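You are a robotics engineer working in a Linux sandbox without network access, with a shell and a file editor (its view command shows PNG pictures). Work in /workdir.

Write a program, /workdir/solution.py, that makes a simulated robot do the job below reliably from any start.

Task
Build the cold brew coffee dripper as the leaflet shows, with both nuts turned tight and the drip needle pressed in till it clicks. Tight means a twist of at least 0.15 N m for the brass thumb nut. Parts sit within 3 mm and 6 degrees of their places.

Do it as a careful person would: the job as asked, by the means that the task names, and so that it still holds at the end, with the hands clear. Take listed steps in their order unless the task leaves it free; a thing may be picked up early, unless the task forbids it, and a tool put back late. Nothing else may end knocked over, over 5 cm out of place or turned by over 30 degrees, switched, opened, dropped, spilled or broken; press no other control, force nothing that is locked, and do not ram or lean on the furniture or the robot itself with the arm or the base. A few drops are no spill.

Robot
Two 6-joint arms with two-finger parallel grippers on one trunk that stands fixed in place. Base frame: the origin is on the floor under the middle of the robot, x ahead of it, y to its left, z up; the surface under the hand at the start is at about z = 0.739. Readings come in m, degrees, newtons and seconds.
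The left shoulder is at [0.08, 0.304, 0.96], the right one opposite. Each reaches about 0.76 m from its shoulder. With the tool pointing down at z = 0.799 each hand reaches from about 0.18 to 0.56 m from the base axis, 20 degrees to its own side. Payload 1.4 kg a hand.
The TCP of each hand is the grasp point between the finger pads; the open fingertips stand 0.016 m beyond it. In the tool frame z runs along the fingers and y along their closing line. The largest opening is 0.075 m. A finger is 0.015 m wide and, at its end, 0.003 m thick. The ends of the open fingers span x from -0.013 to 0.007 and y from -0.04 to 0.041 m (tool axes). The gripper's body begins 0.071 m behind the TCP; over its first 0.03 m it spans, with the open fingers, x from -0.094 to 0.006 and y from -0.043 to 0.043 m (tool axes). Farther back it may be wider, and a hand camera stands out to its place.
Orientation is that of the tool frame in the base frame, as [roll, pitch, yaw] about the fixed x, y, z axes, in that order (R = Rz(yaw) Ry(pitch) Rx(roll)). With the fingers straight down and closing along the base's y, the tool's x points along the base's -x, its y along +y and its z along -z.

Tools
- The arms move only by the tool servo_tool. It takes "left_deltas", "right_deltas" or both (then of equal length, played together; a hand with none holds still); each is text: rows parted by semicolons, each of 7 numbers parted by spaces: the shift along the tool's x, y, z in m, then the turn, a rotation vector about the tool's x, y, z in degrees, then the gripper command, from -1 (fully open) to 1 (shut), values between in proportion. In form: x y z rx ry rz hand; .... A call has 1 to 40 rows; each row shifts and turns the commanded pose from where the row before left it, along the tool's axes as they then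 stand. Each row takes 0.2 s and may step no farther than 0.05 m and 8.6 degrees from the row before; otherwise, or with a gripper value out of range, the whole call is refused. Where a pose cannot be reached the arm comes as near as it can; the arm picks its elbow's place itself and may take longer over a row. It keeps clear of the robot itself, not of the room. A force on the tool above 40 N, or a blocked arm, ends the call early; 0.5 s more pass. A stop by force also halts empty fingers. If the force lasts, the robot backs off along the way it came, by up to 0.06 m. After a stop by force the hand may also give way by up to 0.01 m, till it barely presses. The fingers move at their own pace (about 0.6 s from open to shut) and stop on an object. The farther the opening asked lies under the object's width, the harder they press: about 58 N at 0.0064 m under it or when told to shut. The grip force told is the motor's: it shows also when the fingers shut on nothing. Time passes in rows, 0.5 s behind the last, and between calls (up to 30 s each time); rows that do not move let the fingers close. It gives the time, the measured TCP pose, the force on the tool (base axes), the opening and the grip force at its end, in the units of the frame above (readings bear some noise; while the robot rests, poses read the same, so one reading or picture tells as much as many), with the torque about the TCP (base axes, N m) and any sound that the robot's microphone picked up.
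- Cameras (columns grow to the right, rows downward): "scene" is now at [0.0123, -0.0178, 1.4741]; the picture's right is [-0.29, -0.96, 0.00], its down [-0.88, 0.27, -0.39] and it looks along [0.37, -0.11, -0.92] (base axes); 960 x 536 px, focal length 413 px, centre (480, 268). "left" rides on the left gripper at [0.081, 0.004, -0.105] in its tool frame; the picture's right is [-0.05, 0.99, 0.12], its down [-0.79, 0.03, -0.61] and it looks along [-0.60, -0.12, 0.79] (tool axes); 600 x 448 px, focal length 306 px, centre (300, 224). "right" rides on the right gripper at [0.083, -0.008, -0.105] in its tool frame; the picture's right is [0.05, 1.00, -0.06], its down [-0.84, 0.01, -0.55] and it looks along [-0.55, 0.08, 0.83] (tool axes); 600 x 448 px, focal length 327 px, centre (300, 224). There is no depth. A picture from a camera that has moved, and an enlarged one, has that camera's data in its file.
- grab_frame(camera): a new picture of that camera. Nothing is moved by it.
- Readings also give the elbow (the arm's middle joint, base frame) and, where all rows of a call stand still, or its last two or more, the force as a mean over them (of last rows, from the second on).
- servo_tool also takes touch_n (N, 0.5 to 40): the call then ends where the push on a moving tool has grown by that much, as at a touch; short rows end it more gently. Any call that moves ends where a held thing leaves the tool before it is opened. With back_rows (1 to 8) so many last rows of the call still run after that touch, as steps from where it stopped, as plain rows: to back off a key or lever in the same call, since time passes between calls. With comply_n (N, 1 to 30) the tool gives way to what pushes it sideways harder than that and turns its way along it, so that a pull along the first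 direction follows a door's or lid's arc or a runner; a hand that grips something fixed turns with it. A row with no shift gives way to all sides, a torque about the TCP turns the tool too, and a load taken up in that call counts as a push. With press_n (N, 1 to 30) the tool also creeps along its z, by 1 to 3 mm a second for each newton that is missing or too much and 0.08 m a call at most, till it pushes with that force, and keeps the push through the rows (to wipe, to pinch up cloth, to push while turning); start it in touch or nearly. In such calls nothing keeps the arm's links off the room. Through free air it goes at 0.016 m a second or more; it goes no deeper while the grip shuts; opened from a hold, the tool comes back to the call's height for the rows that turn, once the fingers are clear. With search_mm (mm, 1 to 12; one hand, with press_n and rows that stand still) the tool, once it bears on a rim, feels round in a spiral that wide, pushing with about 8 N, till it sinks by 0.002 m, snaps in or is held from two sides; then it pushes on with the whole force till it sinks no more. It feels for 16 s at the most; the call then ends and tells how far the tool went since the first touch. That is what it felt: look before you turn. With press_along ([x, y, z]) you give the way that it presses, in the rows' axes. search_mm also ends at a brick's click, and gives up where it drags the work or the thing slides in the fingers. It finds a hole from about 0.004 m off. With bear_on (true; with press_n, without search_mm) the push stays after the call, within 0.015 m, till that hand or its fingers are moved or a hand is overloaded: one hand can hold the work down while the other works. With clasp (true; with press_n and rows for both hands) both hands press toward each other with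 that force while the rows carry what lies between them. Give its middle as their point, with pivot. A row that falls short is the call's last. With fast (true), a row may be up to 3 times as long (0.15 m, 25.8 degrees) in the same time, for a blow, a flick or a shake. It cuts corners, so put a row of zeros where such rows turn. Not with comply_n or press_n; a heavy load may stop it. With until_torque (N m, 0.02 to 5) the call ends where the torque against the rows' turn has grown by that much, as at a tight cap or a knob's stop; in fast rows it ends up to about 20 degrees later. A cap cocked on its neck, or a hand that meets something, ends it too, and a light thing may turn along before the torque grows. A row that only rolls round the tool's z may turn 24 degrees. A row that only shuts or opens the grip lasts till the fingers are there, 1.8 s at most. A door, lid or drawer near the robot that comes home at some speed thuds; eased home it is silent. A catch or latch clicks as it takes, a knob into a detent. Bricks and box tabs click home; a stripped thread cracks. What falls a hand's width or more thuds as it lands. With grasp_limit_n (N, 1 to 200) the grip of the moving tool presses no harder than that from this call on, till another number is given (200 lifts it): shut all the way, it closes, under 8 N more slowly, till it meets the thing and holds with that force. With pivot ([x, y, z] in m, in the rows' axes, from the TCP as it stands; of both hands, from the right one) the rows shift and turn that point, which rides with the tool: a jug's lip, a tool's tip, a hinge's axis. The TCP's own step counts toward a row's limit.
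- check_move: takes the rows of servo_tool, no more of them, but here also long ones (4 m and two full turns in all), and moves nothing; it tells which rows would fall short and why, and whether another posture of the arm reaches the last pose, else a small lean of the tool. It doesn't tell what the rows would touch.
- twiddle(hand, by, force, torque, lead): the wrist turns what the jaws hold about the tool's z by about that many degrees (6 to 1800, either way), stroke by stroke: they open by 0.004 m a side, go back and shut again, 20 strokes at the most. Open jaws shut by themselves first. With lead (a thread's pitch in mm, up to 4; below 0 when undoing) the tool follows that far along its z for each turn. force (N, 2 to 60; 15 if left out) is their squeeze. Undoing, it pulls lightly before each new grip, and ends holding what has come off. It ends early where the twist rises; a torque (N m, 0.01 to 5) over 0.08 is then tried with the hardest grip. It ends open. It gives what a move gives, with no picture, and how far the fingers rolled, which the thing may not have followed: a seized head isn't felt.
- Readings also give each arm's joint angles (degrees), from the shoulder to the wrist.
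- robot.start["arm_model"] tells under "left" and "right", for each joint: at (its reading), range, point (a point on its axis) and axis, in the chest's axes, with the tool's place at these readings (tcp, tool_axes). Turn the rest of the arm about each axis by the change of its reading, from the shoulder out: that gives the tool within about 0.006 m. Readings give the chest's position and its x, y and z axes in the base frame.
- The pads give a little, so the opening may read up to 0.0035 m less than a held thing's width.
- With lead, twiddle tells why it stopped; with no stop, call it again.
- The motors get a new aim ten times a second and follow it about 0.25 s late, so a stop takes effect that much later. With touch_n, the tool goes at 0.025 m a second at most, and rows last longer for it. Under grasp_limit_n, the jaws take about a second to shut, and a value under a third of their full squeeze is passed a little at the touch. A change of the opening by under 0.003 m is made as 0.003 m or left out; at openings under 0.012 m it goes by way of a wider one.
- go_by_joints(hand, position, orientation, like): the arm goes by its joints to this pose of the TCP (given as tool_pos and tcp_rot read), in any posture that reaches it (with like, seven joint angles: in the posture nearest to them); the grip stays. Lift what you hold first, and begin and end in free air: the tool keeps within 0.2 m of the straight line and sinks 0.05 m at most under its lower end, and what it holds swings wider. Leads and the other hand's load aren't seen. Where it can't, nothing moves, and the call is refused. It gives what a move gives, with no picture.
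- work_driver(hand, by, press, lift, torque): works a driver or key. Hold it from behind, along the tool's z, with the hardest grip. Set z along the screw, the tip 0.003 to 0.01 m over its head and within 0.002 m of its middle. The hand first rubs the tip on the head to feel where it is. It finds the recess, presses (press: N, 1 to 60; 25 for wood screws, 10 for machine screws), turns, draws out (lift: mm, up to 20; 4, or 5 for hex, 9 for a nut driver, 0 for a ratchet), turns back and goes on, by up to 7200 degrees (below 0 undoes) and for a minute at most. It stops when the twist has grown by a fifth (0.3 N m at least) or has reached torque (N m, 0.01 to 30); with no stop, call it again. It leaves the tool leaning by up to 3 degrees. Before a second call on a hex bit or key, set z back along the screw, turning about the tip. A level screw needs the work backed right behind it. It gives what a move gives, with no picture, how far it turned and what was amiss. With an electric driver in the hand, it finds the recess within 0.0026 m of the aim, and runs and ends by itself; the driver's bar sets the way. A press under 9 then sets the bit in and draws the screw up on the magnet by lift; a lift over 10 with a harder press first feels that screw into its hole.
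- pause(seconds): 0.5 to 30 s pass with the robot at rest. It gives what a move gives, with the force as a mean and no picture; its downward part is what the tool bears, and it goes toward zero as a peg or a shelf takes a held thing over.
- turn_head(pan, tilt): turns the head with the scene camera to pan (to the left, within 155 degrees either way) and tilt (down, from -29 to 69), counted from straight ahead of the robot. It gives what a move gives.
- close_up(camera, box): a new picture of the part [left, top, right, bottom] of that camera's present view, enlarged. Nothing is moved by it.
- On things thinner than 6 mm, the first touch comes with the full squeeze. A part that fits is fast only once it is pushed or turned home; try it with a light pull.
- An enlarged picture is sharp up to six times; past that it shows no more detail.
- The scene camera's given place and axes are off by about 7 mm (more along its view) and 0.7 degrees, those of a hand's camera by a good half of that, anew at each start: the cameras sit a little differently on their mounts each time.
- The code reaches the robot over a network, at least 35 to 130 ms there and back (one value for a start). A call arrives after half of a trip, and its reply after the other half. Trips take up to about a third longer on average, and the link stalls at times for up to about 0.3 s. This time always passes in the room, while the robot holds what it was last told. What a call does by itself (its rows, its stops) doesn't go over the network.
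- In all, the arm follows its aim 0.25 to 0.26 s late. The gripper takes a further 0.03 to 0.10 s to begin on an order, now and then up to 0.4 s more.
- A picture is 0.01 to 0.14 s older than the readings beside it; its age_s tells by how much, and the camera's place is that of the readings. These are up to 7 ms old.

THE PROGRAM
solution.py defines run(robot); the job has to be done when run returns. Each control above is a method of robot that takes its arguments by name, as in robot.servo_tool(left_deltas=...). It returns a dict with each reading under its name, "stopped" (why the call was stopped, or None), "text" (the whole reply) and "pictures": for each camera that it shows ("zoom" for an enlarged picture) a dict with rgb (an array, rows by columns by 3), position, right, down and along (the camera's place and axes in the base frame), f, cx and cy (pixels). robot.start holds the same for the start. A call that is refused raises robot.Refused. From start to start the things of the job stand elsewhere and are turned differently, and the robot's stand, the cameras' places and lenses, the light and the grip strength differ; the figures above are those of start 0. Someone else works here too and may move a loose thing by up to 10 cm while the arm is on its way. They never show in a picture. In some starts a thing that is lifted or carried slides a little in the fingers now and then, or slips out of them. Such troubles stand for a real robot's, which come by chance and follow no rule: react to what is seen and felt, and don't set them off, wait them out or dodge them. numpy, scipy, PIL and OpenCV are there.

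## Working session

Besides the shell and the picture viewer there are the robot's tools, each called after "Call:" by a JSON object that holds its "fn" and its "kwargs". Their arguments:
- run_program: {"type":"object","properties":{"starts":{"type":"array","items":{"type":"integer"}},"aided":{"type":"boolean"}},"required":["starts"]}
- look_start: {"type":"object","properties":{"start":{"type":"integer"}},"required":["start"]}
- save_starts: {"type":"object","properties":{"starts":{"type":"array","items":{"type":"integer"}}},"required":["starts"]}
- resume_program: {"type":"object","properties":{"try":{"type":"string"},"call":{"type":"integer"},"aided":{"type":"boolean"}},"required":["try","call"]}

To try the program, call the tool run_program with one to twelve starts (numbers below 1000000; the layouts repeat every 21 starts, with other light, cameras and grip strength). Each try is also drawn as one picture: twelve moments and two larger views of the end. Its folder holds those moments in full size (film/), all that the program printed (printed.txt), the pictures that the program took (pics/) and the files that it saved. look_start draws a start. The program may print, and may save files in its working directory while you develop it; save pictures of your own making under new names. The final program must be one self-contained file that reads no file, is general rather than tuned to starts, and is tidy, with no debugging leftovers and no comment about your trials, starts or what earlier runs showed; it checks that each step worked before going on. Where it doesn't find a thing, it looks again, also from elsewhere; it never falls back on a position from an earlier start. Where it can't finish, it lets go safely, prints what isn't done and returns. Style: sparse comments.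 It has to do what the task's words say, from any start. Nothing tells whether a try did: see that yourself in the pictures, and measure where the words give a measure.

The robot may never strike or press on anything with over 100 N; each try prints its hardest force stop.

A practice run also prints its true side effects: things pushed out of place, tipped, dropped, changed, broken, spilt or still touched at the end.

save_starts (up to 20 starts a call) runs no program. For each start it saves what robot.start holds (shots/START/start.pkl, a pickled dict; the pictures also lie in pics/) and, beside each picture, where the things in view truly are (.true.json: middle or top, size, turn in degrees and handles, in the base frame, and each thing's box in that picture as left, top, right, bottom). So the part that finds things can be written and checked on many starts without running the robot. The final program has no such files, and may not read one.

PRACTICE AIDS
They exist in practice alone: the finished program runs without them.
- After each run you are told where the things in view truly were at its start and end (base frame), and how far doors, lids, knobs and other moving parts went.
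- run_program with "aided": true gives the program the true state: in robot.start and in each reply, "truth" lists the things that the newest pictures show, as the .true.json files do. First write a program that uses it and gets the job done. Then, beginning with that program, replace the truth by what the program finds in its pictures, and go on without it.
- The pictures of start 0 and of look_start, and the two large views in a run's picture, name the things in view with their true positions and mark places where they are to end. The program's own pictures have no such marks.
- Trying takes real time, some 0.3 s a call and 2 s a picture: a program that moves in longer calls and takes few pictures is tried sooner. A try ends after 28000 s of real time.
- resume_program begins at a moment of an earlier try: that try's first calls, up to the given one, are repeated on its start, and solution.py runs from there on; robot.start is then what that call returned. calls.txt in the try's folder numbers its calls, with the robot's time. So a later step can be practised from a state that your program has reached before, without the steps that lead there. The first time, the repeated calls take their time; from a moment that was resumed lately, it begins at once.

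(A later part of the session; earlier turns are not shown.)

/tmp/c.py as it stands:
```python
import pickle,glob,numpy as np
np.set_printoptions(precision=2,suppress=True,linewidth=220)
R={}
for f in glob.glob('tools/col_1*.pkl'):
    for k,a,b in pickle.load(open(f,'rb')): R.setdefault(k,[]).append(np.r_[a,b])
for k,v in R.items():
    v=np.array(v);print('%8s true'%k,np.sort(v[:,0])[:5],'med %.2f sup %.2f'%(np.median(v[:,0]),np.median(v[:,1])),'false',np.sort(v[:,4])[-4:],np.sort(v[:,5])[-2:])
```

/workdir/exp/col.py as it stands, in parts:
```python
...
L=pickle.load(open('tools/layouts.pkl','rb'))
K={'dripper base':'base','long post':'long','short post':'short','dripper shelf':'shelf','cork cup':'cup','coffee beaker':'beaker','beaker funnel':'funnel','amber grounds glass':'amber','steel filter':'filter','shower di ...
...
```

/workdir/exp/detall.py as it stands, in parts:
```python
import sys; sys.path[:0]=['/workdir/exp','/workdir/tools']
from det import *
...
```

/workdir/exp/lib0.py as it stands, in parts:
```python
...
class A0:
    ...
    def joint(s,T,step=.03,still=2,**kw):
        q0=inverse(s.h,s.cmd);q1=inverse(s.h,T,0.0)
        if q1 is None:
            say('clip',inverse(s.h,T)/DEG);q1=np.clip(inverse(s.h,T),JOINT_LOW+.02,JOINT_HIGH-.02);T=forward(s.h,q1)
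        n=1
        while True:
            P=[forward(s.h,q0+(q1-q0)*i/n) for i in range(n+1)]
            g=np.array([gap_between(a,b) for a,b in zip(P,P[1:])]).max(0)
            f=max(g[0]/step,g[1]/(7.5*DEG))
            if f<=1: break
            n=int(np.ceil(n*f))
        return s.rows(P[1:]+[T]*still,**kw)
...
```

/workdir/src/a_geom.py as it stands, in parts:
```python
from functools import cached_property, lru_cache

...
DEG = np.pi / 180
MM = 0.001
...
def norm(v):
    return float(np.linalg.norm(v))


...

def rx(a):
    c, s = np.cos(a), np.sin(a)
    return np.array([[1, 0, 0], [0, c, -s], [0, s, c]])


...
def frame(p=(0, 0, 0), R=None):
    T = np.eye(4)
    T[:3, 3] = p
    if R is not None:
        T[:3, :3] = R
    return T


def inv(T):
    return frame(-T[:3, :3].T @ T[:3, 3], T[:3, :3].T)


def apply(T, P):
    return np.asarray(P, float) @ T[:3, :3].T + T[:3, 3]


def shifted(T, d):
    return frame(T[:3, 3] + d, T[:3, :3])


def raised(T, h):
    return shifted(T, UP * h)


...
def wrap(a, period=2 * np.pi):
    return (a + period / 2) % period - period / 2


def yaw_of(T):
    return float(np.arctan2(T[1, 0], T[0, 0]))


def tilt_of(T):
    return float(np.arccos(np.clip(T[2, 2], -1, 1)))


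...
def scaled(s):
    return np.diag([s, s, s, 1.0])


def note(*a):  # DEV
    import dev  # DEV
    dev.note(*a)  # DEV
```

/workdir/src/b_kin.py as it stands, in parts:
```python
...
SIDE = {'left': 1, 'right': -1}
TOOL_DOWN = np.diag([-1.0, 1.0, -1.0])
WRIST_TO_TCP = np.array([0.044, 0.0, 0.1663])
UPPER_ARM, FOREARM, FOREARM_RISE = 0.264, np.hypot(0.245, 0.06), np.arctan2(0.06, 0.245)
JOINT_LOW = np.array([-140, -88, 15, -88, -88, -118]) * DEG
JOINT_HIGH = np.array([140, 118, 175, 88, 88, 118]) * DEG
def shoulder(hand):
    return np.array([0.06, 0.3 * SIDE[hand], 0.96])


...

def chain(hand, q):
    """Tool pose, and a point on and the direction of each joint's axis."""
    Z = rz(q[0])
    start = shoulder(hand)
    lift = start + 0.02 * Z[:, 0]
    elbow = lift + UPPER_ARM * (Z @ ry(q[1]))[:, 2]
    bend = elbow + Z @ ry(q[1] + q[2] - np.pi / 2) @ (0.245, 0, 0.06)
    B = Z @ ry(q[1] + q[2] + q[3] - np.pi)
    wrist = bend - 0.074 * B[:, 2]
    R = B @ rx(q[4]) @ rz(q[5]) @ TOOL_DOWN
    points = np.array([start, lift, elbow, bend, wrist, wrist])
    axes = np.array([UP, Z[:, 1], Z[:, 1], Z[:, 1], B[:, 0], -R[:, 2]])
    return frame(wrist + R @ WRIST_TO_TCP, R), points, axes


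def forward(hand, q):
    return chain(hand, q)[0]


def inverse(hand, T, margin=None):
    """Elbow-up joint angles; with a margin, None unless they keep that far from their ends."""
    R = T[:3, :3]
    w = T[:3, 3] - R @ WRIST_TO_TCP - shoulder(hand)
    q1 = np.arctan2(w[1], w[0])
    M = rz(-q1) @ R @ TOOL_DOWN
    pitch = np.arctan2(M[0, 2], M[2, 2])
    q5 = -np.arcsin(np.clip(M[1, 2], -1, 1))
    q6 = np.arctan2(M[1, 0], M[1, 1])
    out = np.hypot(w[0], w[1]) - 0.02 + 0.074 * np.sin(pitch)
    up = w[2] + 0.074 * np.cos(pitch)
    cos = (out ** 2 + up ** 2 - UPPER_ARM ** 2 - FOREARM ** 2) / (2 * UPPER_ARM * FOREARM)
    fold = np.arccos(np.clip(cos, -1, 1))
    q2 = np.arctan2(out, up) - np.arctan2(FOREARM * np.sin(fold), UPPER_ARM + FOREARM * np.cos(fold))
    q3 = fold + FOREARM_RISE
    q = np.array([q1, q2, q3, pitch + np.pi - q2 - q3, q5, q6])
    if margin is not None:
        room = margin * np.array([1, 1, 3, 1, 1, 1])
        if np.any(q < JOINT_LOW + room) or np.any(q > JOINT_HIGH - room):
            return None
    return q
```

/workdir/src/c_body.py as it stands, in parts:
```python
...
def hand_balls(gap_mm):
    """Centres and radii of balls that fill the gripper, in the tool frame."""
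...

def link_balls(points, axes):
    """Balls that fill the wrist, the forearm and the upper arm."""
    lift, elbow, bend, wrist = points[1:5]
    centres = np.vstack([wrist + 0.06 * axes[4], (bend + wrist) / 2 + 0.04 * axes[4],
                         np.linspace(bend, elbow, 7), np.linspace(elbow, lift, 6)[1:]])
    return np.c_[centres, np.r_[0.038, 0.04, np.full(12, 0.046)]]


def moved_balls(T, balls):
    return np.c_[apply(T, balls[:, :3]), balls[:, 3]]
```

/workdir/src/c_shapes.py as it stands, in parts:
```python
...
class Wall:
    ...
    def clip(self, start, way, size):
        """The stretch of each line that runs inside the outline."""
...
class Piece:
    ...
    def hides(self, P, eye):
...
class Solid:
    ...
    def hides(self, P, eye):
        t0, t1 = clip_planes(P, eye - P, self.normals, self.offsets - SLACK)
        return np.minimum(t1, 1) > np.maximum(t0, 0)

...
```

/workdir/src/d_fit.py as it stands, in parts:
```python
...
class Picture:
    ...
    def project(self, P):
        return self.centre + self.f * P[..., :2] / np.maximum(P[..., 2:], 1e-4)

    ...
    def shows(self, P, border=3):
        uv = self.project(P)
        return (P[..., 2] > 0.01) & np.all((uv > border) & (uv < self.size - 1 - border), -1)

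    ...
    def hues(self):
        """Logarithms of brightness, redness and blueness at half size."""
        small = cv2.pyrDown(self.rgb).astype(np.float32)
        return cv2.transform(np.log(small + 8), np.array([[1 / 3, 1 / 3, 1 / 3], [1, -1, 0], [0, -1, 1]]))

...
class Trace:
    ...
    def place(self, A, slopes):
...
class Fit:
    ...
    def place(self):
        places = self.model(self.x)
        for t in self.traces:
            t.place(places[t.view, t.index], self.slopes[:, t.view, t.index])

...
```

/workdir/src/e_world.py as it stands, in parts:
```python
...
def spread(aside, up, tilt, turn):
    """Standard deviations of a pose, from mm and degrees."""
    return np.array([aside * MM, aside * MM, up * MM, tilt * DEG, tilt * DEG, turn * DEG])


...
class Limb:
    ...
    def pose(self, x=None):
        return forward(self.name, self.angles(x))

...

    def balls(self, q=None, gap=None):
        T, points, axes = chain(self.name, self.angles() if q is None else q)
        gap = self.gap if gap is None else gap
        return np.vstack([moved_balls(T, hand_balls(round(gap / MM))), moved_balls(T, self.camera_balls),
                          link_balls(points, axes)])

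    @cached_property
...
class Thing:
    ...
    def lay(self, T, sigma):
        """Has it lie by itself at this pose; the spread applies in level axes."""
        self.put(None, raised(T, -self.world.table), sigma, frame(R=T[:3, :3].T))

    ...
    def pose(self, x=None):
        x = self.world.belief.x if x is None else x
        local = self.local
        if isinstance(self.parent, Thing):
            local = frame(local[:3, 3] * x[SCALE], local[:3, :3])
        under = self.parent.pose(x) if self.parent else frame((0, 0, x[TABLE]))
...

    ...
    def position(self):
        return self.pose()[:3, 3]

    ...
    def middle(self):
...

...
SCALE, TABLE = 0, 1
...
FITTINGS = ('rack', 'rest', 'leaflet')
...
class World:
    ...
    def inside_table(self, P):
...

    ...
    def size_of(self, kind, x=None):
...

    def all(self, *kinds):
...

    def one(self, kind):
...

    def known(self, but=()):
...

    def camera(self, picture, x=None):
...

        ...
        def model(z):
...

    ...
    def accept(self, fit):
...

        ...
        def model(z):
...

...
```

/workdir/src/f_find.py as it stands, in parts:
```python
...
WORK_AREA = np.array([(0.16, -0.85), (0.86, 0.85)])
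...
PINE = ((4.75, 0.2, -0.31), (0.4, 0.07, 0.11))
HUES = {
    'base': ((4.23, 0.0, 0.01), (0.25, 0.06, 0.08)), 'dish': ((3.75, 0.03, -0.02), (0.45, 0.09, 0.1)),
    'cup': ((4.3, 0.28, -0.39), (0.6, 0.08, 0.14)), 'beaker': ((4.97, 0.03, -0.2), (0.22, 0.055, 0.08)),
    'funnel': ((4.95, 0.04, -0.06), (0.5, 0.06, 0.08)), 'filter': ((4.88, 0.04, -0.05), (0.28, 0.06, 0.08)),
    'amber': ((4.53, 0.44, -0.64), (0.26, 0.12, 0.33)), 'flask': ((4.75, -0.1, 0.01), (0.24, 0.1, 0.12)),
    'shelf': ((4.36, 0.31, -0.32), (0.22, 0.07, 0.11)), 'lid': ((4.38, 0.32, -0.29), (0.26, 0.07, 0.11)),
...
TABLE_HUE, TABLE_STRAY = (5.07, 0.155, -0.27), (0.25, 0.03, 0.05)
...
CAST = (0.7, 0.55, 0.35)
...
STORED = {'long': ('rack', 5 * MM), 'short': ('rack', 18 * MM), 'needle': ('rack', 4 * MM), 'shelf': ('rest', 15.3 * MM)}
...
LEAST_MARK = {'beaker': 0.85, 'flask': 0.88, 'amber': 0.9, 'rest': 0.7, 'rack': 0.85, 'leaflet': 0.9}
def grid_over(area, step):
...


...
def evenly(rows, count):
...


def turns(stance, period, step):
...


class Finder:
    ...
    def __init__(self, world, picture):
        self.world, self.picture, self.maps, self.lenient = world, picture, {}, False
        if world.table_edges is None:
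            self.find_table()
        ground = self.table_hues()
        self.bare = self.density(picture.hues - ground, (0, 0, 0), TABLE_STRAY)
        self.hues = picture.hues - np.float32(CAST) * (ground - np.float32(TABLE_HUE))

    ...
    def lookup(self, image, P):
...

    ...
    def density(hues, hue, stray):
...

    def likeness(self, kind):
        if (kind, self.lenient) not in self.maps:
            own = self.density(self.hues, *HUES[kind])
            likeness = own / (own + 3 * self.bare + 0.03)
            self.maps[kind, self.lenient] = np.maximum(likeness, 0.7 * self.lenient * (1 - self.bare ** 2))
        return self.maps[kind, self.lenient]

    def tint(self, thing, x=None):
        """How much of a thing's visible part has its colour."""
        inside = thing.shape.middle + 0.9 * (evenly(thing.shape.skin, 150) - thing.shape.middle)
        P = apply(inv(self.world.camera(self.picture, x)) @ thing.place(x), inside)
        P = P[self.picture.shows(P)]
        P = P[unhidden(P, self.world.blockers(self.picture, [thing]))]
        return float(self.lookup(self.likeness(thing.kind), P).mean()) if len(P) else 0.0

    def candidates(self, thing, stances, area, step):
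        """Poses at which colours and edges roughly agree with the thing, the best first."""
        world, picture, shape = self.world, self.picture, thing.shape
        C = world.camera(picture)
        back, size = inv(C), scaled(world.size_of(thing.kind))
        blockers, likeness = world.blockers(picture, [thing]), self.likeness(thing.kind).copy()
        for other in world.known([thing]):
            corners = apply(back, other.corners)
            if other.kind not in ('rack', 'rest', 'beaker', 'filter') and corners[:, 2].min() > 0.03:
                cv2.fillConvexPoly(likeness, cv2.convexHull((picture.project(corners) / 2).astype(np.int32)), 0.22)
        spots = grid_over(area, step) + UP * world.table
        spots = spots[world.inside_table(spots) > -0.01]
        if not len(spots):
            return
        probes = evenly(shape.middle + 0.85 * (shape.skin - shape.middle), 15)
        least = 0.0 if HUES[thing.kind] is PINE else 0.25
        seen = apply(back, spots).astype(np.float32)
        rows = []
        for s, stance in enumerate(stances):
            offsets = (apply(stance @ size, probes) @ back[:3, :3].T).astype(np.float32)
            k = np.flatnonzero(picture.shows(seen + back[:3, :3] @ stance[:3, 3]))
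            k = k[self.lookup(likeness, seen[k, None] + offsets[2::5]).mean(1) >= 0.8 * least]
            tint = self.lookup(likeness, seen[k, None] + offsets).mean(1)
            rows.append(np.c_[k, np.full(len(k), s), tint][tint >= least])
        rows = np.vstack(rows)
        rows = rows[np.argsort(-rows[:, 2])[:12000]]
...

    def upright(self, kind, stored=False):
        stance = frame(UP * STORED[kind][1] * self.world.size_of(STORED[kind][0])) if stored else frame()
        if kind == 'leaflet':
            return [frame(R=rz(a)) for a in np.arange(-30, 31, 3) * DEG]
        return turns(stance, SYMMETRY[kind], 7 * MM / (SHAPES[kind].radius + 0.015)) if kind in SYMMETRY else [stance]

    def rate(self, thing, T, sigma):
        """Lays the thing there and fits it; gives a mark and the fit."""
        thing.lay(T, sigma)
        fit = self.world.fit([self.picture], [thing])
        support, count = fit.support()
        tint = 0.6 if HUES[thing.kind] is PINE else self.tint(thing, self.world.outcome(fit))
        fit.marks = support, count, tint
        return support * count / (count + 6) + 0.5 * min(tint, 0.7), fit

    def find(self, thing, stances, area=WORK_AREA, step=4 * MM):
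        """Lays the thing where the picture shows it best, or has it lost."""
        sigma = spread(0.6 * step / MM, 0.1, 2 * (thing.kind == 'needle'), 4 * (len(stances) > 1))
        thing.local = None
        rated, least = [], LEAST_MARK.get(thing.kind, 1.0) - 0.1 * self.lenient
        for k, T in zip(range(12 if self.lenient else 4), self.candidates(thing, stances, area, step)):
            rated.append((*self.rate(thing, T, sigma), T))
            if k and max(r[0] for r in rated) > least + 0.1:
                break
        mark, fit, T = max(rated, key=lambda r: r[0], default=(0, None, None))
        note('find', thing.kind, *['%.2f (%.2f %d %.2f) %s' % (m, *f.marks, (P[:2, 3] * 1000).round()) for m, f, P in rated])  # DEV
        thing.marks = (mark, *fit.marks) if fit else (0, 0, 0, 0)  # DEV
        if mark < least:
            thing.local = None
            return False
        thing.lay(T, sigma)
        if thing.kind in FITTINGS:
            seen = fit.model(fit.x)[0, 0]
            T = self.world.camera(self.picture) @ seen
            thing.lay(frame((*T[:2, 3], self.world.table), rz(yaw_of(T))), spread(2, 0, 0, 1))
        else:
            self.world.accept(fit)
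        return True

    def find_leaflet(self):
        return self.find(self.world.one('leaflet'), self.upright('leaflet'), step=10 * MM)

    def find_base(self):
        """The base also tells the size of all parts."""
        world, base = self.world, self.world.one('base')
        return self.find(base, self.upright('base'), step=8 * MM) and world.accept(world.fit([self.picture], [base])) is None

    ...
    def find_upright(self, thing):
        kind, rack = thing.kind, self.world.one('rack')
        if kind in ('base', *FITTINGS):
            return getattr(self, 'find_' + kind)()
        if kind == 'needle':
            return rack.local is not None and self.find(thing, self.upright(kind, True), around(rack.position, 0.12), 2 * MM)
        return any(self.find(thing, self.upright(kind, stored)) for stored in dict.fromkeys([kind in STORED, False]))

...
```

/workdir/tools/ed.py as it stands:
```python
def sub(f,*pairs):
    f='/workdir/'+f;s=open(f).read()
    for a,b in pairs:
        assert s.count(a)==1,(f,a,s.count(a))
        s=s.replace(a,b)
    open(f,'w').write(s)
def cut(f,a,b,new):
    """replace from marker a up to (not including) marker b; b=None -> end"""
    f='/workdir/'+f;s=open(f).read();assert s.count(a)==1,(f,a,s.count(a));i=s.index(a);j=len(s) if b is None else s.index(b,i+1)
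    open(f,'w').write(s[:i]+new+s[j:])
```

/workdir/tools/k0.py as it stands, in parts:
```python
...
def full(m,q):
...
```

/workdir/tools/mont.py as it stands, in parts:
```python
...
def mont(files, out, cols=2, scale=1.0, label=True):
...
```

```bash
cd /workdir && python - <<'EOF'
import sys; sys.path.insert(0,'tools')
from mont import *
import numpy as np
from PIL import Image
mont([np.array(Image.open(f'pics/det_{s}.png'))[130:,180:1400] for s in (106,111,118,125)],'pics/a.png',2,.8)
EOF
```

```text
(no output)
```

View /workdir/pics/a.png

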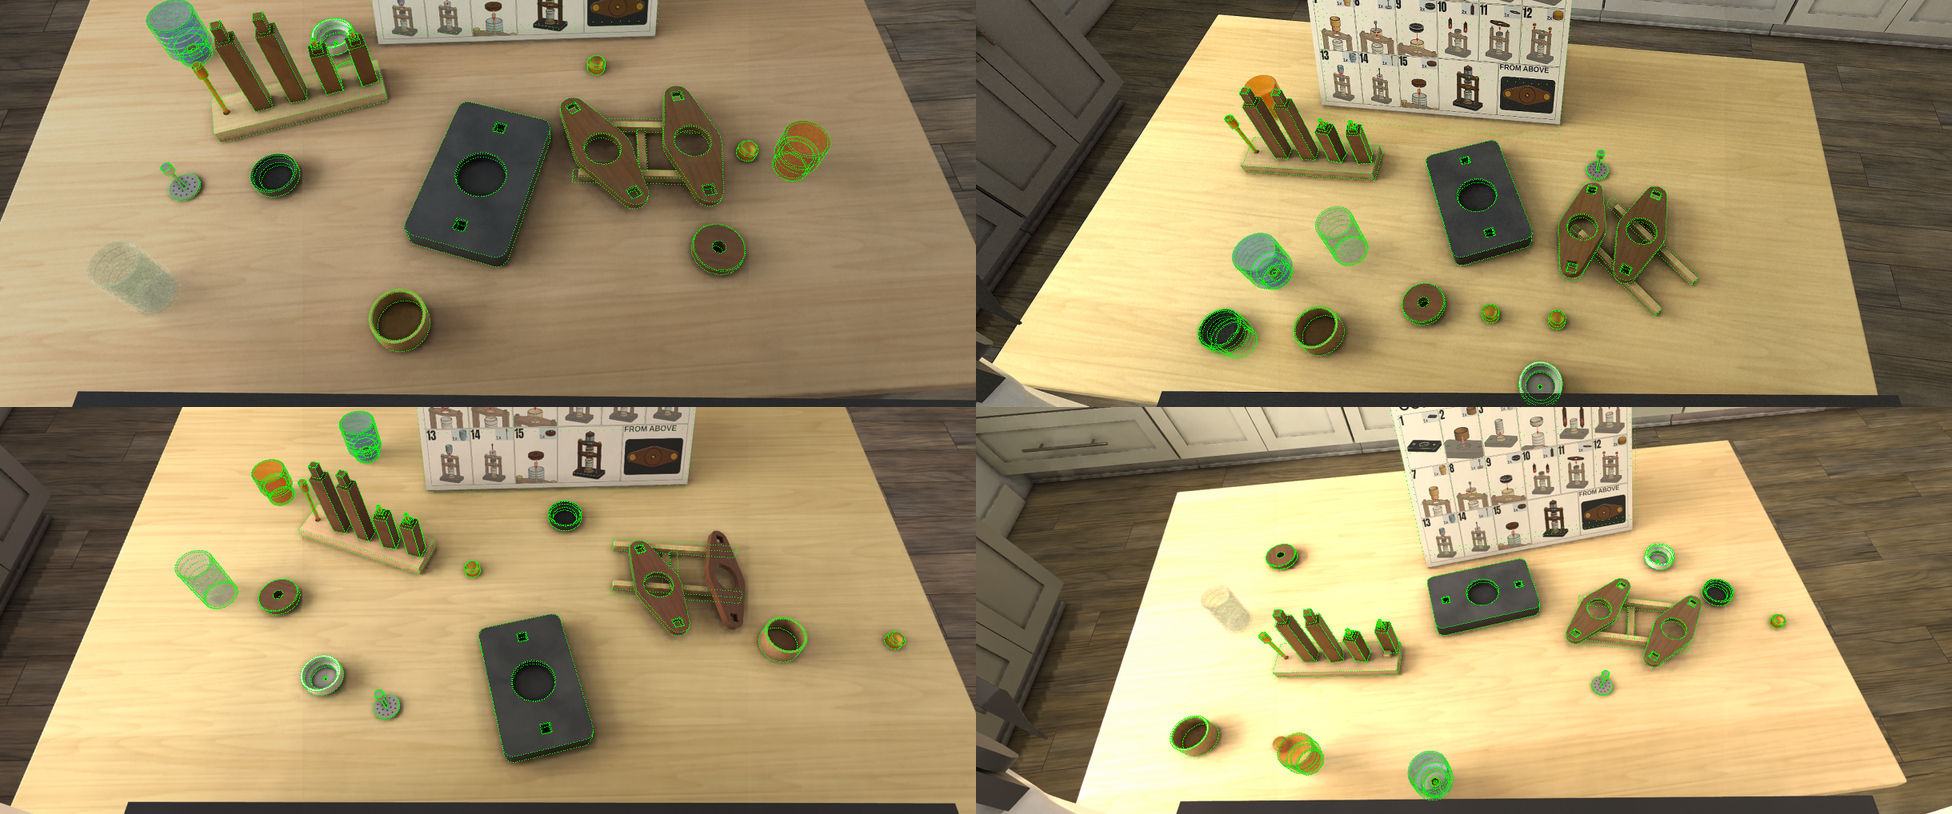

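```bash
cd /workdir && cat > /tmp/e.py <<'EOF'
import sys; sys.path.insert(0,'/workdir/tools')
from ed import *
cut('src/f_find.py',"    def likeness(","    def upright(",'''    def likeness(self, kind):
        if kind not in self.maps:
            own = self.density(self.hues, *HUES[kind])
            self.maps[kind] = own / (own + 3 * self.bare + 0.03)
        return self.maps[kind]

    def uncovered(self, thing):
        """Where in the picture no other known thing and no arm lies."""
        world, picture = self.world, self.picture
        back, free = inv(world.camera(picture)), np.ones(picture.hues.shape[:2], np.uint8)
        for other in world.known([thing]):
            for piece in other.shape.pieces if other.kind != STORED.get(thing.kind, '-')[0] else ():
                corners = apply(back @ other.place(), piece.corners)
                if corners[:, 2].min() > 0.02:
                    hull = cv2.convexHull((picture.project(corners) / 2).round().astype(np.int32))
                    cv2.polylines(cv2.fillConvexPoly(free, hull, 0), [hull], True, 0, 2)
        for ball in moved_balls(back, np.vstack([arm.balls() for arm in world.arms.values()])):
            if ball[2] > 2.5 * ball[3]:
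                cv2.circle(free, (picture.project(ball[:3]) / 2).astype(int).tolist(), int(0.6 * picture.f * ball[3] / ball[2]), 0, -1)
        return free.astype(bool)

    def candidates(self, thing, stances, area, step):
        """Poses at which colours and edges roughly agree with the thing, the best first."""
        world, picture, shape = self.world, self.picture, thing.shape
        C = world.camera(picture)
        back, size = inv(C), scaled(world.size_of(thing.kind))
        likeness = (self.likeness(thing.kind) - 0.25 * (HUES[thing.kind] is not PINE)) * self.free
        spots = grid_over(area, step) + UP * world.table
        spots = spots[world.inside_table(spots) > -0.01]
        probes = evenly(shape.middle + 0.85 * (shape.skin - shape.middle), 24)
        seen = apply(back, spots).astype(np.float32)
        rows = []
        for s, stance in enumerate(stances):
            offsets = (apply(stance @ size, probes) @ back[:3, :3].T).astype(np.float32)
            k = np.flatnonzero(picture.shows(seen + back[:3, :3] @ stance[:3, 3]))
            k = k[self.lookup(likeness, seen[k, None] + offsets[2::4]).mean(1) > 0]
            tint = self.lookup(likeness, seen[k, None] + offsets).mean(1)
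            rows.append(np.c_[k, np.full(len(k), s), tint][tint > 0.02])
        rows = np.vstack(rows)
        rows = rows[np.argsort(-rows[:, 2])[:12000]]
        k, s = rows[:, :2].astype(int).T
        cells = np.unique(np.c_[s, np.round(spots[k, :2] / 0.12)], axis=0, return_inverse=True)[1].ravel()
        scores = 0.3 * rows[:, 2]
        for cell in np.unique(cells):
            members = np.flatnonzero(cells == cell)
            stance, at = stances[s[members[0]]] @ size, seen[k[members]]
            eye = apply(np.linalg.inv(shifted(stance, spots[k[members]].mean(0))), C[:3, 3])
            edges = evenly(shape.edges(eye), 170)
            edges = edges[~shape.hides(edges[:, :3], eye)]
            offsets = apply(stance, edges[:, :3]) @ back[:3, :3].T
            P = at.mean(0) + offsets
            along = picture.project(P + 1e-4 * edges[:, 3:] @ (back @ stance)[:3, :3].T) - picture.project(P)
            level = int(np.clip(np.round(np.log2(0.6 * step * picture.f / at[0, 2])), 0, 4))
            P = at[:, None] + offsets.astype(np.float32)
            strength = picture.strength(picture.project(P), along[:, ::-1] * (1, -1), level) - 0.2
            scores[members] += np.sum(strength * picture.shows(P) * self.lookup(self.free, P), 1) / max(len(edges), 1)
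        middles = spots[k] + np.array([apply(T @ size, shape.middle) for T in stances])[s]
        while len(scores) and scores.max() > 0:
            best = np.argmax(scores)
            yield shifted(stances[s[best]], spots[k[best]])
            scores[np.linalg.norm(middles - middles[best], axis=1) < max(2.5 * step, min(0.6 * shape.radius, 0.018))] = -1

''')
cut('src/f_find.py',"    def rate(","    def find_leaflet(",'''    def rate(self, thing, T, sigma):
        """Lays the thing there and fits it. Its mark counts edges and colour where nothing else explains them."""
        world = self.world
        thing.lay(T, sigma)
        fit = world.fit([self.picture], [thing])
        A = fit.model(fit.x)[0, 0]
        support = np.concatenate([[]] + [t.support[self.lookup(self.free, apply(A, t.edges[:, :3]))] for t in fit.traces])
        P = apply(A, thing.shape.middle + 0.9 * (evenly(thing.shape.skin, 150) - thing.shape.middle))
        shown = self.picture.shows(P) & self.lookup(self.free, P)
        tint = 0.6 if HUES[thing.kind] is PINE else self.lookup(self.likeness(thing.kind), P[shown]).sum() / (shown.sum() + 1)
        fit.marks = support.sum() / (len(support) + 1e-9), shown.mean(), tint  # DEV
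        mark = support.sum() / (len(support) + 6) + 0.5 * min(tint, 0.7) - 0.6 * max(0, 0.45 - shown.mean())
        return mark, fit, T, sigma

    def find(self, thing, stances, area=WORK_AREA, step=4 * MM):
        """Lays the thing where the picture shows it best, or has it lost."""
        sigma = spread(0.6 * step / MM, 0.1, 2 * (thing.kind == 'needle'), 4 * (len(stances) > 1))
        thing.local, self.free = None, self.uncovered(thing)
        rated, least = [(0.0, None, None, None)], LEAST_MARK.get(thing.kind, 1.0) - 0.12 * self.lenient
        for k, T in zip(range(10 if self.lenient else 4), self.candidates(thing, stances, area, step)):
            rated.append(self.rate(thing, T, sigma))
            if thing.kind == 'shelf':
                mark, *tilted = self.rate(thing, T, sigma + spread(2, 3, 6, 0))
                rated.append((mark - 0.04, *tilted))
            if k and max(r[0] for r in rated) > least + 0.1:
                break
        mark, fit, T, sigma = max(rated, key=lambda r: r[0])
        note('find', thing.kind, *['%.2f (%.2f %.2f %.2f) %s' % (m, *f.marks, (P[:2, 3] * 1000).round()) for m, f, P, _ in rated[1:]])  # DEV
        thing.marks = (mark, *fit.marks) if fit else (0, 0, 0, 0)  # DEV
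        if mark < least:
            thing.local = None
            return False
        thing.lay(T, sigma)
        if thing.kind in FITTINGS:
            T = self.world.camera(self.picture) @ fit.model(fit.x)[0, 0]
            thing.lay(frame((*T[:2, 3], self.world.table), rz(yaw_of(T))), spread(2, 0, 0, 1))
        else:
            self.world.accept(fit)
        return True

''')
sub('src/f_find.py',("        return any(self.find(thing, self.upright(kind, stored))","""        if kind == 'shelf' and self.lenient:
            askew = [frame(UP * 0.011, rx(a * DEG)) for a in (-18, 0, 18)]
            return self.find(thing, [T for stance in askew for T in turns(stance, np.pi, 5 * DEG)], step=6 * MM)
        return any(self.find(thing, self.upright(kind, stored))"""),
("        self.hues = picture.hues - np.float32(CAST) * (ground - np.float32(TABLE_HUE))","""        glare = np.clip((ground[..., :1] - 5.25) / 0.15, 0, 1) * np.float32((0, 1, 1))
        self.hues = picture.hues - np.float32(CAST) * (1 - glare) * (ground - np.float32(TABLE_HUE))"""))
EOF
python /tmp/e.py; PH=1 OMP_NUM_THREADS=1 OPENBLAS_NUM_THREADS=1 python exp/detall.py | grep -v "^runs" | grep -v "lost \[\] off \[\]"; python /tmp/c.py
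```

```text
   st 111 lay 6 s true 1.055 lost ['amber'] off ['amber 9000']
   st 125 lay 20 s true 0.955 lost ['beaker'] off ['beaker 9000']
    base true [1.06 1.14 1.15 1.15 1.15] med 1.16 sup 0.82 false [0. 0. 0. 0.] [0. 0.]
     cup true [1.07 1.07 1.08 1.08 1.08] med 1.12 sup 0.79 false [0.79 0.8  0.81 0.81] [0.49 0.49]
  beaker true [0.68 0.83 0.84 0.89 0.9 ] med 0.96 sup 0.61 false [0.7  0.73 0.78 0.81] [0.56 0.56]
  funnel true [1.1  1.16 1.17 1.18 1.19] med 1.23 sup 0.89 false [0.86 0.87 0.87 0.92] [0.66 0.67]
    long true [1.06 1.09 1.11 1.12 1.12] med 1.15 sup 0.82 false [0.6  0.65 0.7  0.71] [0.63 0.69]
   shelf true [1.11 1.11 1.11 1.11 1.11] med 1.14 sup 0.82 false [0.98 1.   1.03 1.06] [0.81 0.82]
   amber true [0.76 0.93 0.96 0.99 0.99] med 1.02 sup 0.67 false [0.59 0.61 0.67 0.76] [0.46 0.64]
  filter true [1.1  1.12 1.12 1.13 1.14] med 1.16 sup 0.84 false [0.88 0.91 0.97 0.97] [0.66 0.72]
    dish true [1.09 1.1  1.11 1.12 1.12] med 1.14 sup 0.81 false [0.75 0.76 0.76 0.76] [0.42 0.52]
   short true [1.12 1.14 1.15 1.15 1.15] med 1.18 sup 0.85 false [0.7  0.79 0.8  0.82] [0.59 0.73]
     nut true [1.01 1.01 1.02 1.02 1.02] med 1.07 sup 0.75 false [0.74 0.77 0.81 0.96] [0.72 0.94]
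   flask true [0.95 0.96 0.97 0.98 0.99] med 1.01 sup 0.67 false [0.68 0.69 0.7  0.8 ] [0.49 0.52]
  needle true [1.09 1.11 1.13 1.15 1.15] med 1.18 sup 0.87 false [0.68 0.7  0.73 0.84] [0.63 0.76]
     lid true [1.15 1.15 1.15 1.16 1.16] med 1.18 sup 0.85 false [0.72 0.78 0.82 0.84] [0.62 0.65]
    rack true [0.99 1.01 1.02 1.03 1.04] med 1.07 sup 0.80 false [0. 0. 0. 0.] [0. 0.]
    rest true [0.68 0.7  0.71 0.72 0.72] med 0.80 sup 0.54 false [0. 0. 0. 0.] [0. 0.]
 leaflet true [0.97 1.08 1.09 1.09 1.1 ] med 1.12 sup 0.79 false [0. 0. 0. 0.] [0. 0.]
```

```bash
cd /workdir && cat > /tmp/e.py <<'EOF'
import sys; sys.path.insert(0,'/workdir/tools')
from ed import *
cut('src/a_geom.py',"def rx(a):","def inv(T):",'''def about(k, a):
    i, j = (k + 1) % 3, (k + 2) % 3
    R = np.zeros(np.shape(a) + (3, 3))
    R[..., k, k], R[..., i, i], R[..., j, i] = 1, np.cos(a), np.sin(a)
    R[..., j, j], R[..., i, j] = R[..., i, i], -R[..., j, i]
    return R


rx, ry, rz = (partial(about, k) for k in range(3))


def frame(p=(0, 0, 0), R=np.eye(3)):
    p = np.asarray(p, float)
    T = np.zeros((p.shape[:-1] or R.shape[:-2]) + (4, 4))
    T[..., :3, :3], T[..., :3, 3], T[..., 3, 3] = R, p, 1
    return T


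''')
sub('src/a_geom.py',("cached_property, lru_cache","cached_property, lru_cache, partial"),("frame(T[:3, 3] + d, T[:3, :3])","frame(T[..., :3, 3] + d, T[..., :3, :3])"))
cut('src/b_kin.py',"def chain(",None,'''def chain(hand, q):
    """Tool pose, and a point on and the direction of each joint's axis; q may be a stack of postures."""
    q = np.moveaxis(q, -1, 0)
    Z = rz(q[0])
    lift = shoulder(hand) + 0.02 * Z[..., 0]
    elbow = lift + UPPER_ARM * (Z @ ry(q[1]))[..., 2]
    bend = elbow + Z @ ry(q[1] + q[2] - np.pi / 2) @ (0.245, 0, 0.06)
    B = Z @ ry(q[1] + q[2] + q[3] - np.pi)
    wrist = bend - 0.074 * B[..., 2]
    R = B @ rx(q[4]) @ rz(q[5]) @ TOOL_DOWN
    points = np.stack([lift - 0.02 * Z[..., 0], lift, elbow, bend, wrist, wrist], -2)
    axes = np.stack([Z[..., 2], Z[..., 1], Z[..., 1], Z[..., 1], B[..., 0], -R[..., 2]], -2)
    return frame(wrist + R @ WRIST_TO_TCP, R), points, axes


def forward(hand, q):
    return chain(hand, q)[0]


def inverse(hand, T):
    """Elbow-up joint angles; out of reach, they lie beyond the joints' ends."""
    R = T[..., :3, :3]
    x, y, z = np.moveaxis(T[..., :3, 3] - R @ WRIST_TO_TCP - shoulder(hand), -1, 0)
    q1 = np.arctan2(y, x)
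    M = rz(-q1) @ R @ TOOL_DOWN
    pitch = np.arctan2(M[..., 0, 2], M[..., 2, 2])
    q5 = -np.arcsin(np.clip(M[..., 1, 2], -1, 1))
    q6 = np.arctan2(M[..., 1, 0], M[..., 1, 1])
    out = np.hypot(x, y) - 0.02 + 0.074 * np.sin(pitch)
    up = z + 0.074 * np.cos(pitch)
    cos = (out ** 2 + up ** 2 - UPPER_ARM ** 2 - FOREARM ** 2) / (2 * UPPER_ARM * FOREARM)
    fold = np.arccos(np.clip(cos, -1, 1))
    q2 = np.arctan2(out, up) - np.arctan2(FOREARM * np.sin(fold), UPPER_ARM + FOREARM * np.cos(fold))
    q3 = fold + FOREARM_RISE
    return np.stack([q1, q2, q3, pitch + np.pi - q2 - q3, q5, q6], -1)


def leeway(q):
    """How far the joints are from their ends; a nearly straight elbow counts threefold."""
    return np.min(np.minimum((q - JOINT_LOW) / (1, 1, 3, 1, 1, 1), JOINT_HIGH - q), -1)
''')
cut('src/c_body.py',"def link_balls(",None,'''def with_radii(centres, radii):
    return np.concatenate([centres, np.broadcast_to(radii, centres.shape[:-1])[..., None]], -1)


def link_balls(points, axes):
    """Balls that fill the wrist, the forearm and the upper arm."""
    lift, elbow, bend, wrist = np.moveaxis(points, -2, 0)[1:5]
    centres = np.stack([wrist + 0.06 * axes[..., 4, :], (bend + wrist) / 2 + 0.04 * axes[..., 4, :],
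                        *np.linspace(bend, elbow, 7), *np.linspace(elbow, lift, 6)[1:]], -2)
    return with_radii(centres, np.r_[0.038, 0.04, np.full(12, 0.046)])


def moved_balls(T, balls):
    return with_radii(balls[:, :3] @ np.swapaxes(T[..., :3, :3], -1, -2) + T[..., None, :3, 3], balls[:, 3])
''')
sub('src/e_world.py',("""        return np.vstack([moved_balls(T, hand_balls(round(gap / MM))), moved_balls(T, self.camera_balls),
                          link_balls(points, axes)])
""","""        carried = np.vstack([hand_balls(round(gap / MM)), self.camera_balls, load])
        return np.concatenate([moved_balls(T, carried), link_balls(points, axes)], -2)
"""),("def balls(self, q=None, gap=None):","def balls(self, q=None, gap=None, load=np.zeros((0, 4))):"))
sub('exp/lib0.py',("q1=inverse(s.h,T,0.0)\n        if q1 is None:","q1=inverse(s.h,T)\n        if leeway(q1)<0:"))
EOF
python /tmp/e.py; cat > exp/mkw.py <<'EOF'
import sys; sys.path[:0]=['/workdir/exp','/workdir/tools','/workdir/src']
import pickle
from f_find import *
from col import K,L
def true_world(lay):
    """The surveyed world, pulled onto the true layout."""
    w=pickle.load(open(f'/workdir/tools/world_{lay}.pkl','rb'));T=[t for t in L[lay] if t['name'] in K]
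    pairs=[];used=[]
    for t in T:
        c=[x for x in w.all(K[t['name']]) if x not in used]
        x=min(c,key=lambda x:9 if x.local is None else norm(x.middle[:2]-np.array(t['centre'][:2])));used.append(x);pairs.append((x,t))
    ok=[(x,t) for x,t in pairs if x.local is not None and x.kind not in('long','short')]
    A=np.linalg.lstsq(np.array([[*x.middle[:2],1] for x,t in ok]),np.array([t['centre'][:2] for x,t in ok]),rcond=None)[0]
    b=[t for t in T if 'base' in t['name']][0];old={x:raised(x.pose(),-w.table) for x in w.known()}
    w.belief.x[:]=0;w.belief.x[SCALE]=b['size'][0]/.2;w.belief.x[TABLE]=b['foot_top_z'][0]
    for x,P in old.items():
        P[:2,3]=np.r_[P[:2,3],1]@A;x.lay(raised(P,w.table),np.zeros(6))
    for x,t in pairs:
        if x.local is None: x.lay(frame((*t['centre'][:2],w.table)),np.zeros(6))
    return w
if __name__=='__main__':
    for lay in range(21):
        w=true_world(lay);b=w.one('base');r=w.one('rack')
        print(lay,'s %.2f'%w.scale,'base',(b.position[:2]*1000).round(),round(wrap(yaw_of(b.pose()),np.pi)/DEG),'rack',(r.position[:2]*1000).round(),round(wrap(yaw_of(r.pose()),np.pi)/DEG),
          'shelves',[(*(t.position[:2]*1000).round().astype(int).tolist(),round(wrap(yaw_of(t.pose()),np.pi)/DEG),round(tilt_of(t.pose())/DEG)) for t in w.all('shelf')],
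          'far',[(t.kind,round(d*1000)) for t in w.known() if t.kind not in FITTINGS and (d:=min(norm((t.position-shoulder(h))[:2]) for h in SIDE))>.6 or (t.kind not in FITTINGS and d<.2)])
EOF
python exp/mkw.py; python - <<'EOF'
import sys,pickle; sys.path.insert(0,'/workdir/src')
S=pickle.load(open('/workdir/shots/0/start.pkl','rb'))
for h in ('left','right'):
    m=S['arm_model'][h]; print([j['range'] for j in (m['joints'] if 'joints' in m else m)])
from c_body import *
print(len(hand_balls(40)))
EOF
```

```text
0 s 0.93 base [340. -94.] -23 rack [593. 159.] -53 shelves [(404, -267, 21, 0), (417, -369, 6, 0)] far [('filter', 186), ('short', 624)]
1 s 1.08 base [463.  78.] -17 rack [595. 346.] -72 shelves [(519, -203, 9, 0), (506, -82, 29, 0)] far [('funnel', 652), ('nut', 647), ('flask', 666)]
2 s 1.02 base [360.  52.] -88 rack [608. 220.] -85 shelves [(379, -272, 19, 0), (358, -154, 14, 0)] far []
3 s 0.93 base [414. 225.] 82 rack [571. 518.] -85 shelves [(433, -58, 1, 0), (437, 76, -25, 0)] far [('funnel', 640)]
4 s 0.95 base [427. -89.] 28 rack [607. 180.] -88 shelves [(602, -329, -17, 0), (577, -223, -5, 0)] far [('amber', 196)]
5 s 0.93 base [447. -61.] 81 rack [635. 191.] -77 shelves [(562, -324, 5, 0), (567, -210, -18, 0)] far [('cup', 195), ('amber', 606), ('short', 624), ('short', 603)]
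6 s 1.05 base [502.  82.] 18 rack [589. 376.] 85 shelves [(435, -182, -26, 0), (446, -91, -17, 15)] far [('amber', 674)]
7 s 0.96 base [503.  43.] -60 rack [595. 278.] 71 shelves [(507, -266, 42, 0), (521, -164, 9, 0)] far [('filter', 613), ('flask', 198)]
8 s 1.07 base [345. 289.] 3 rack [563. 421.] -90 shelves [(336, -83, -4, 0), (332, 25, 5, 14)] far [('dish', 645)]
9 s 1.06 base [489. 151.] -6 rack [562. 422.] 88 shelves [(477, -18, 5, 0), (479, -116, -3, 9)] far [('cup', 170)]
10 s 0.93 base [499. 187.] 79 rack [521. 413.] -87 shelves [(474, 42, 24, 0), (496, -88, -13, 0)] far [('filter', 697), ('nut', 631), ('lid', 680)]
11 s 1.02 base [347. -34.] -43 rack [558. 129.] -73 shelves [(436, -345, 16, 0), (444, -220, 20, 0)] far [('filter', 675)]
12 s 1.01 base [305. 123.] 11 rack [604. 339.] 84 shelves [(439, -148, -41, 0), (442, -51, -41, 0)] far [('amber', 723)]
13 s 0.95 base [343.  11.] 14 rack [592. 275.] 70 shelves [(498, -173, 18, 0), (514, -274, 1, 24)] far [('amber', 644), ('dish', 636), ('flask', 725)]
14 s 1.02 base [251.  52.] 41 rack [571. 302.] 69 shelves [(470, -243, -5, 0), (457, -162, -4, 15)] far [('beaker', 717)]
15 s 0.99 base [306.  97.] 0 rack [526. 343.] 61 shelves [(462, -80, -2, 0), (422, -194, -37, 0)] far [('amber', 167), ('dish', 616)]
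16 s 1.02 base [405. -24.] -26 rack [610. 184.] -77 shelves [(549, -180, -32, 0), (529, -289, -23, 0)] far [('cup', 721), ('short', 608)]
17 s 1.05 base [480. 106.] 4 rack [620. 362.] 81 shelves [(514, -41, -32, 0), (495, -165, -25, 0)] far [('funnel', 200), ('filter', 602), ('needle', 610)]
18 s 0.93 base [533. 100.] -7 rack [593. 293.] -86 shelves [(457, -135, -53, 0), (372, -211, -32, 0)] far [('amber', 607)]
19 s 0.93 base [438. 120.] 81 rack [596. 383.] -84 shelves [(493, -158, 22, 0), (521, -58, -17, 0)] far [('beaker', 180), ('lid', 627)]
20 s 0.95 base [556.  71.] -76 rack [428. 314.] -90 shelves [(516, -139, -42, 0), (472, -264, -38, 0)] far [('amber', 192), ('lid', 624)]Traceback (most recent call last):
  File "<stdin>", line 4, in <module>
TypeError: string indices must be integers, not 'str'
```

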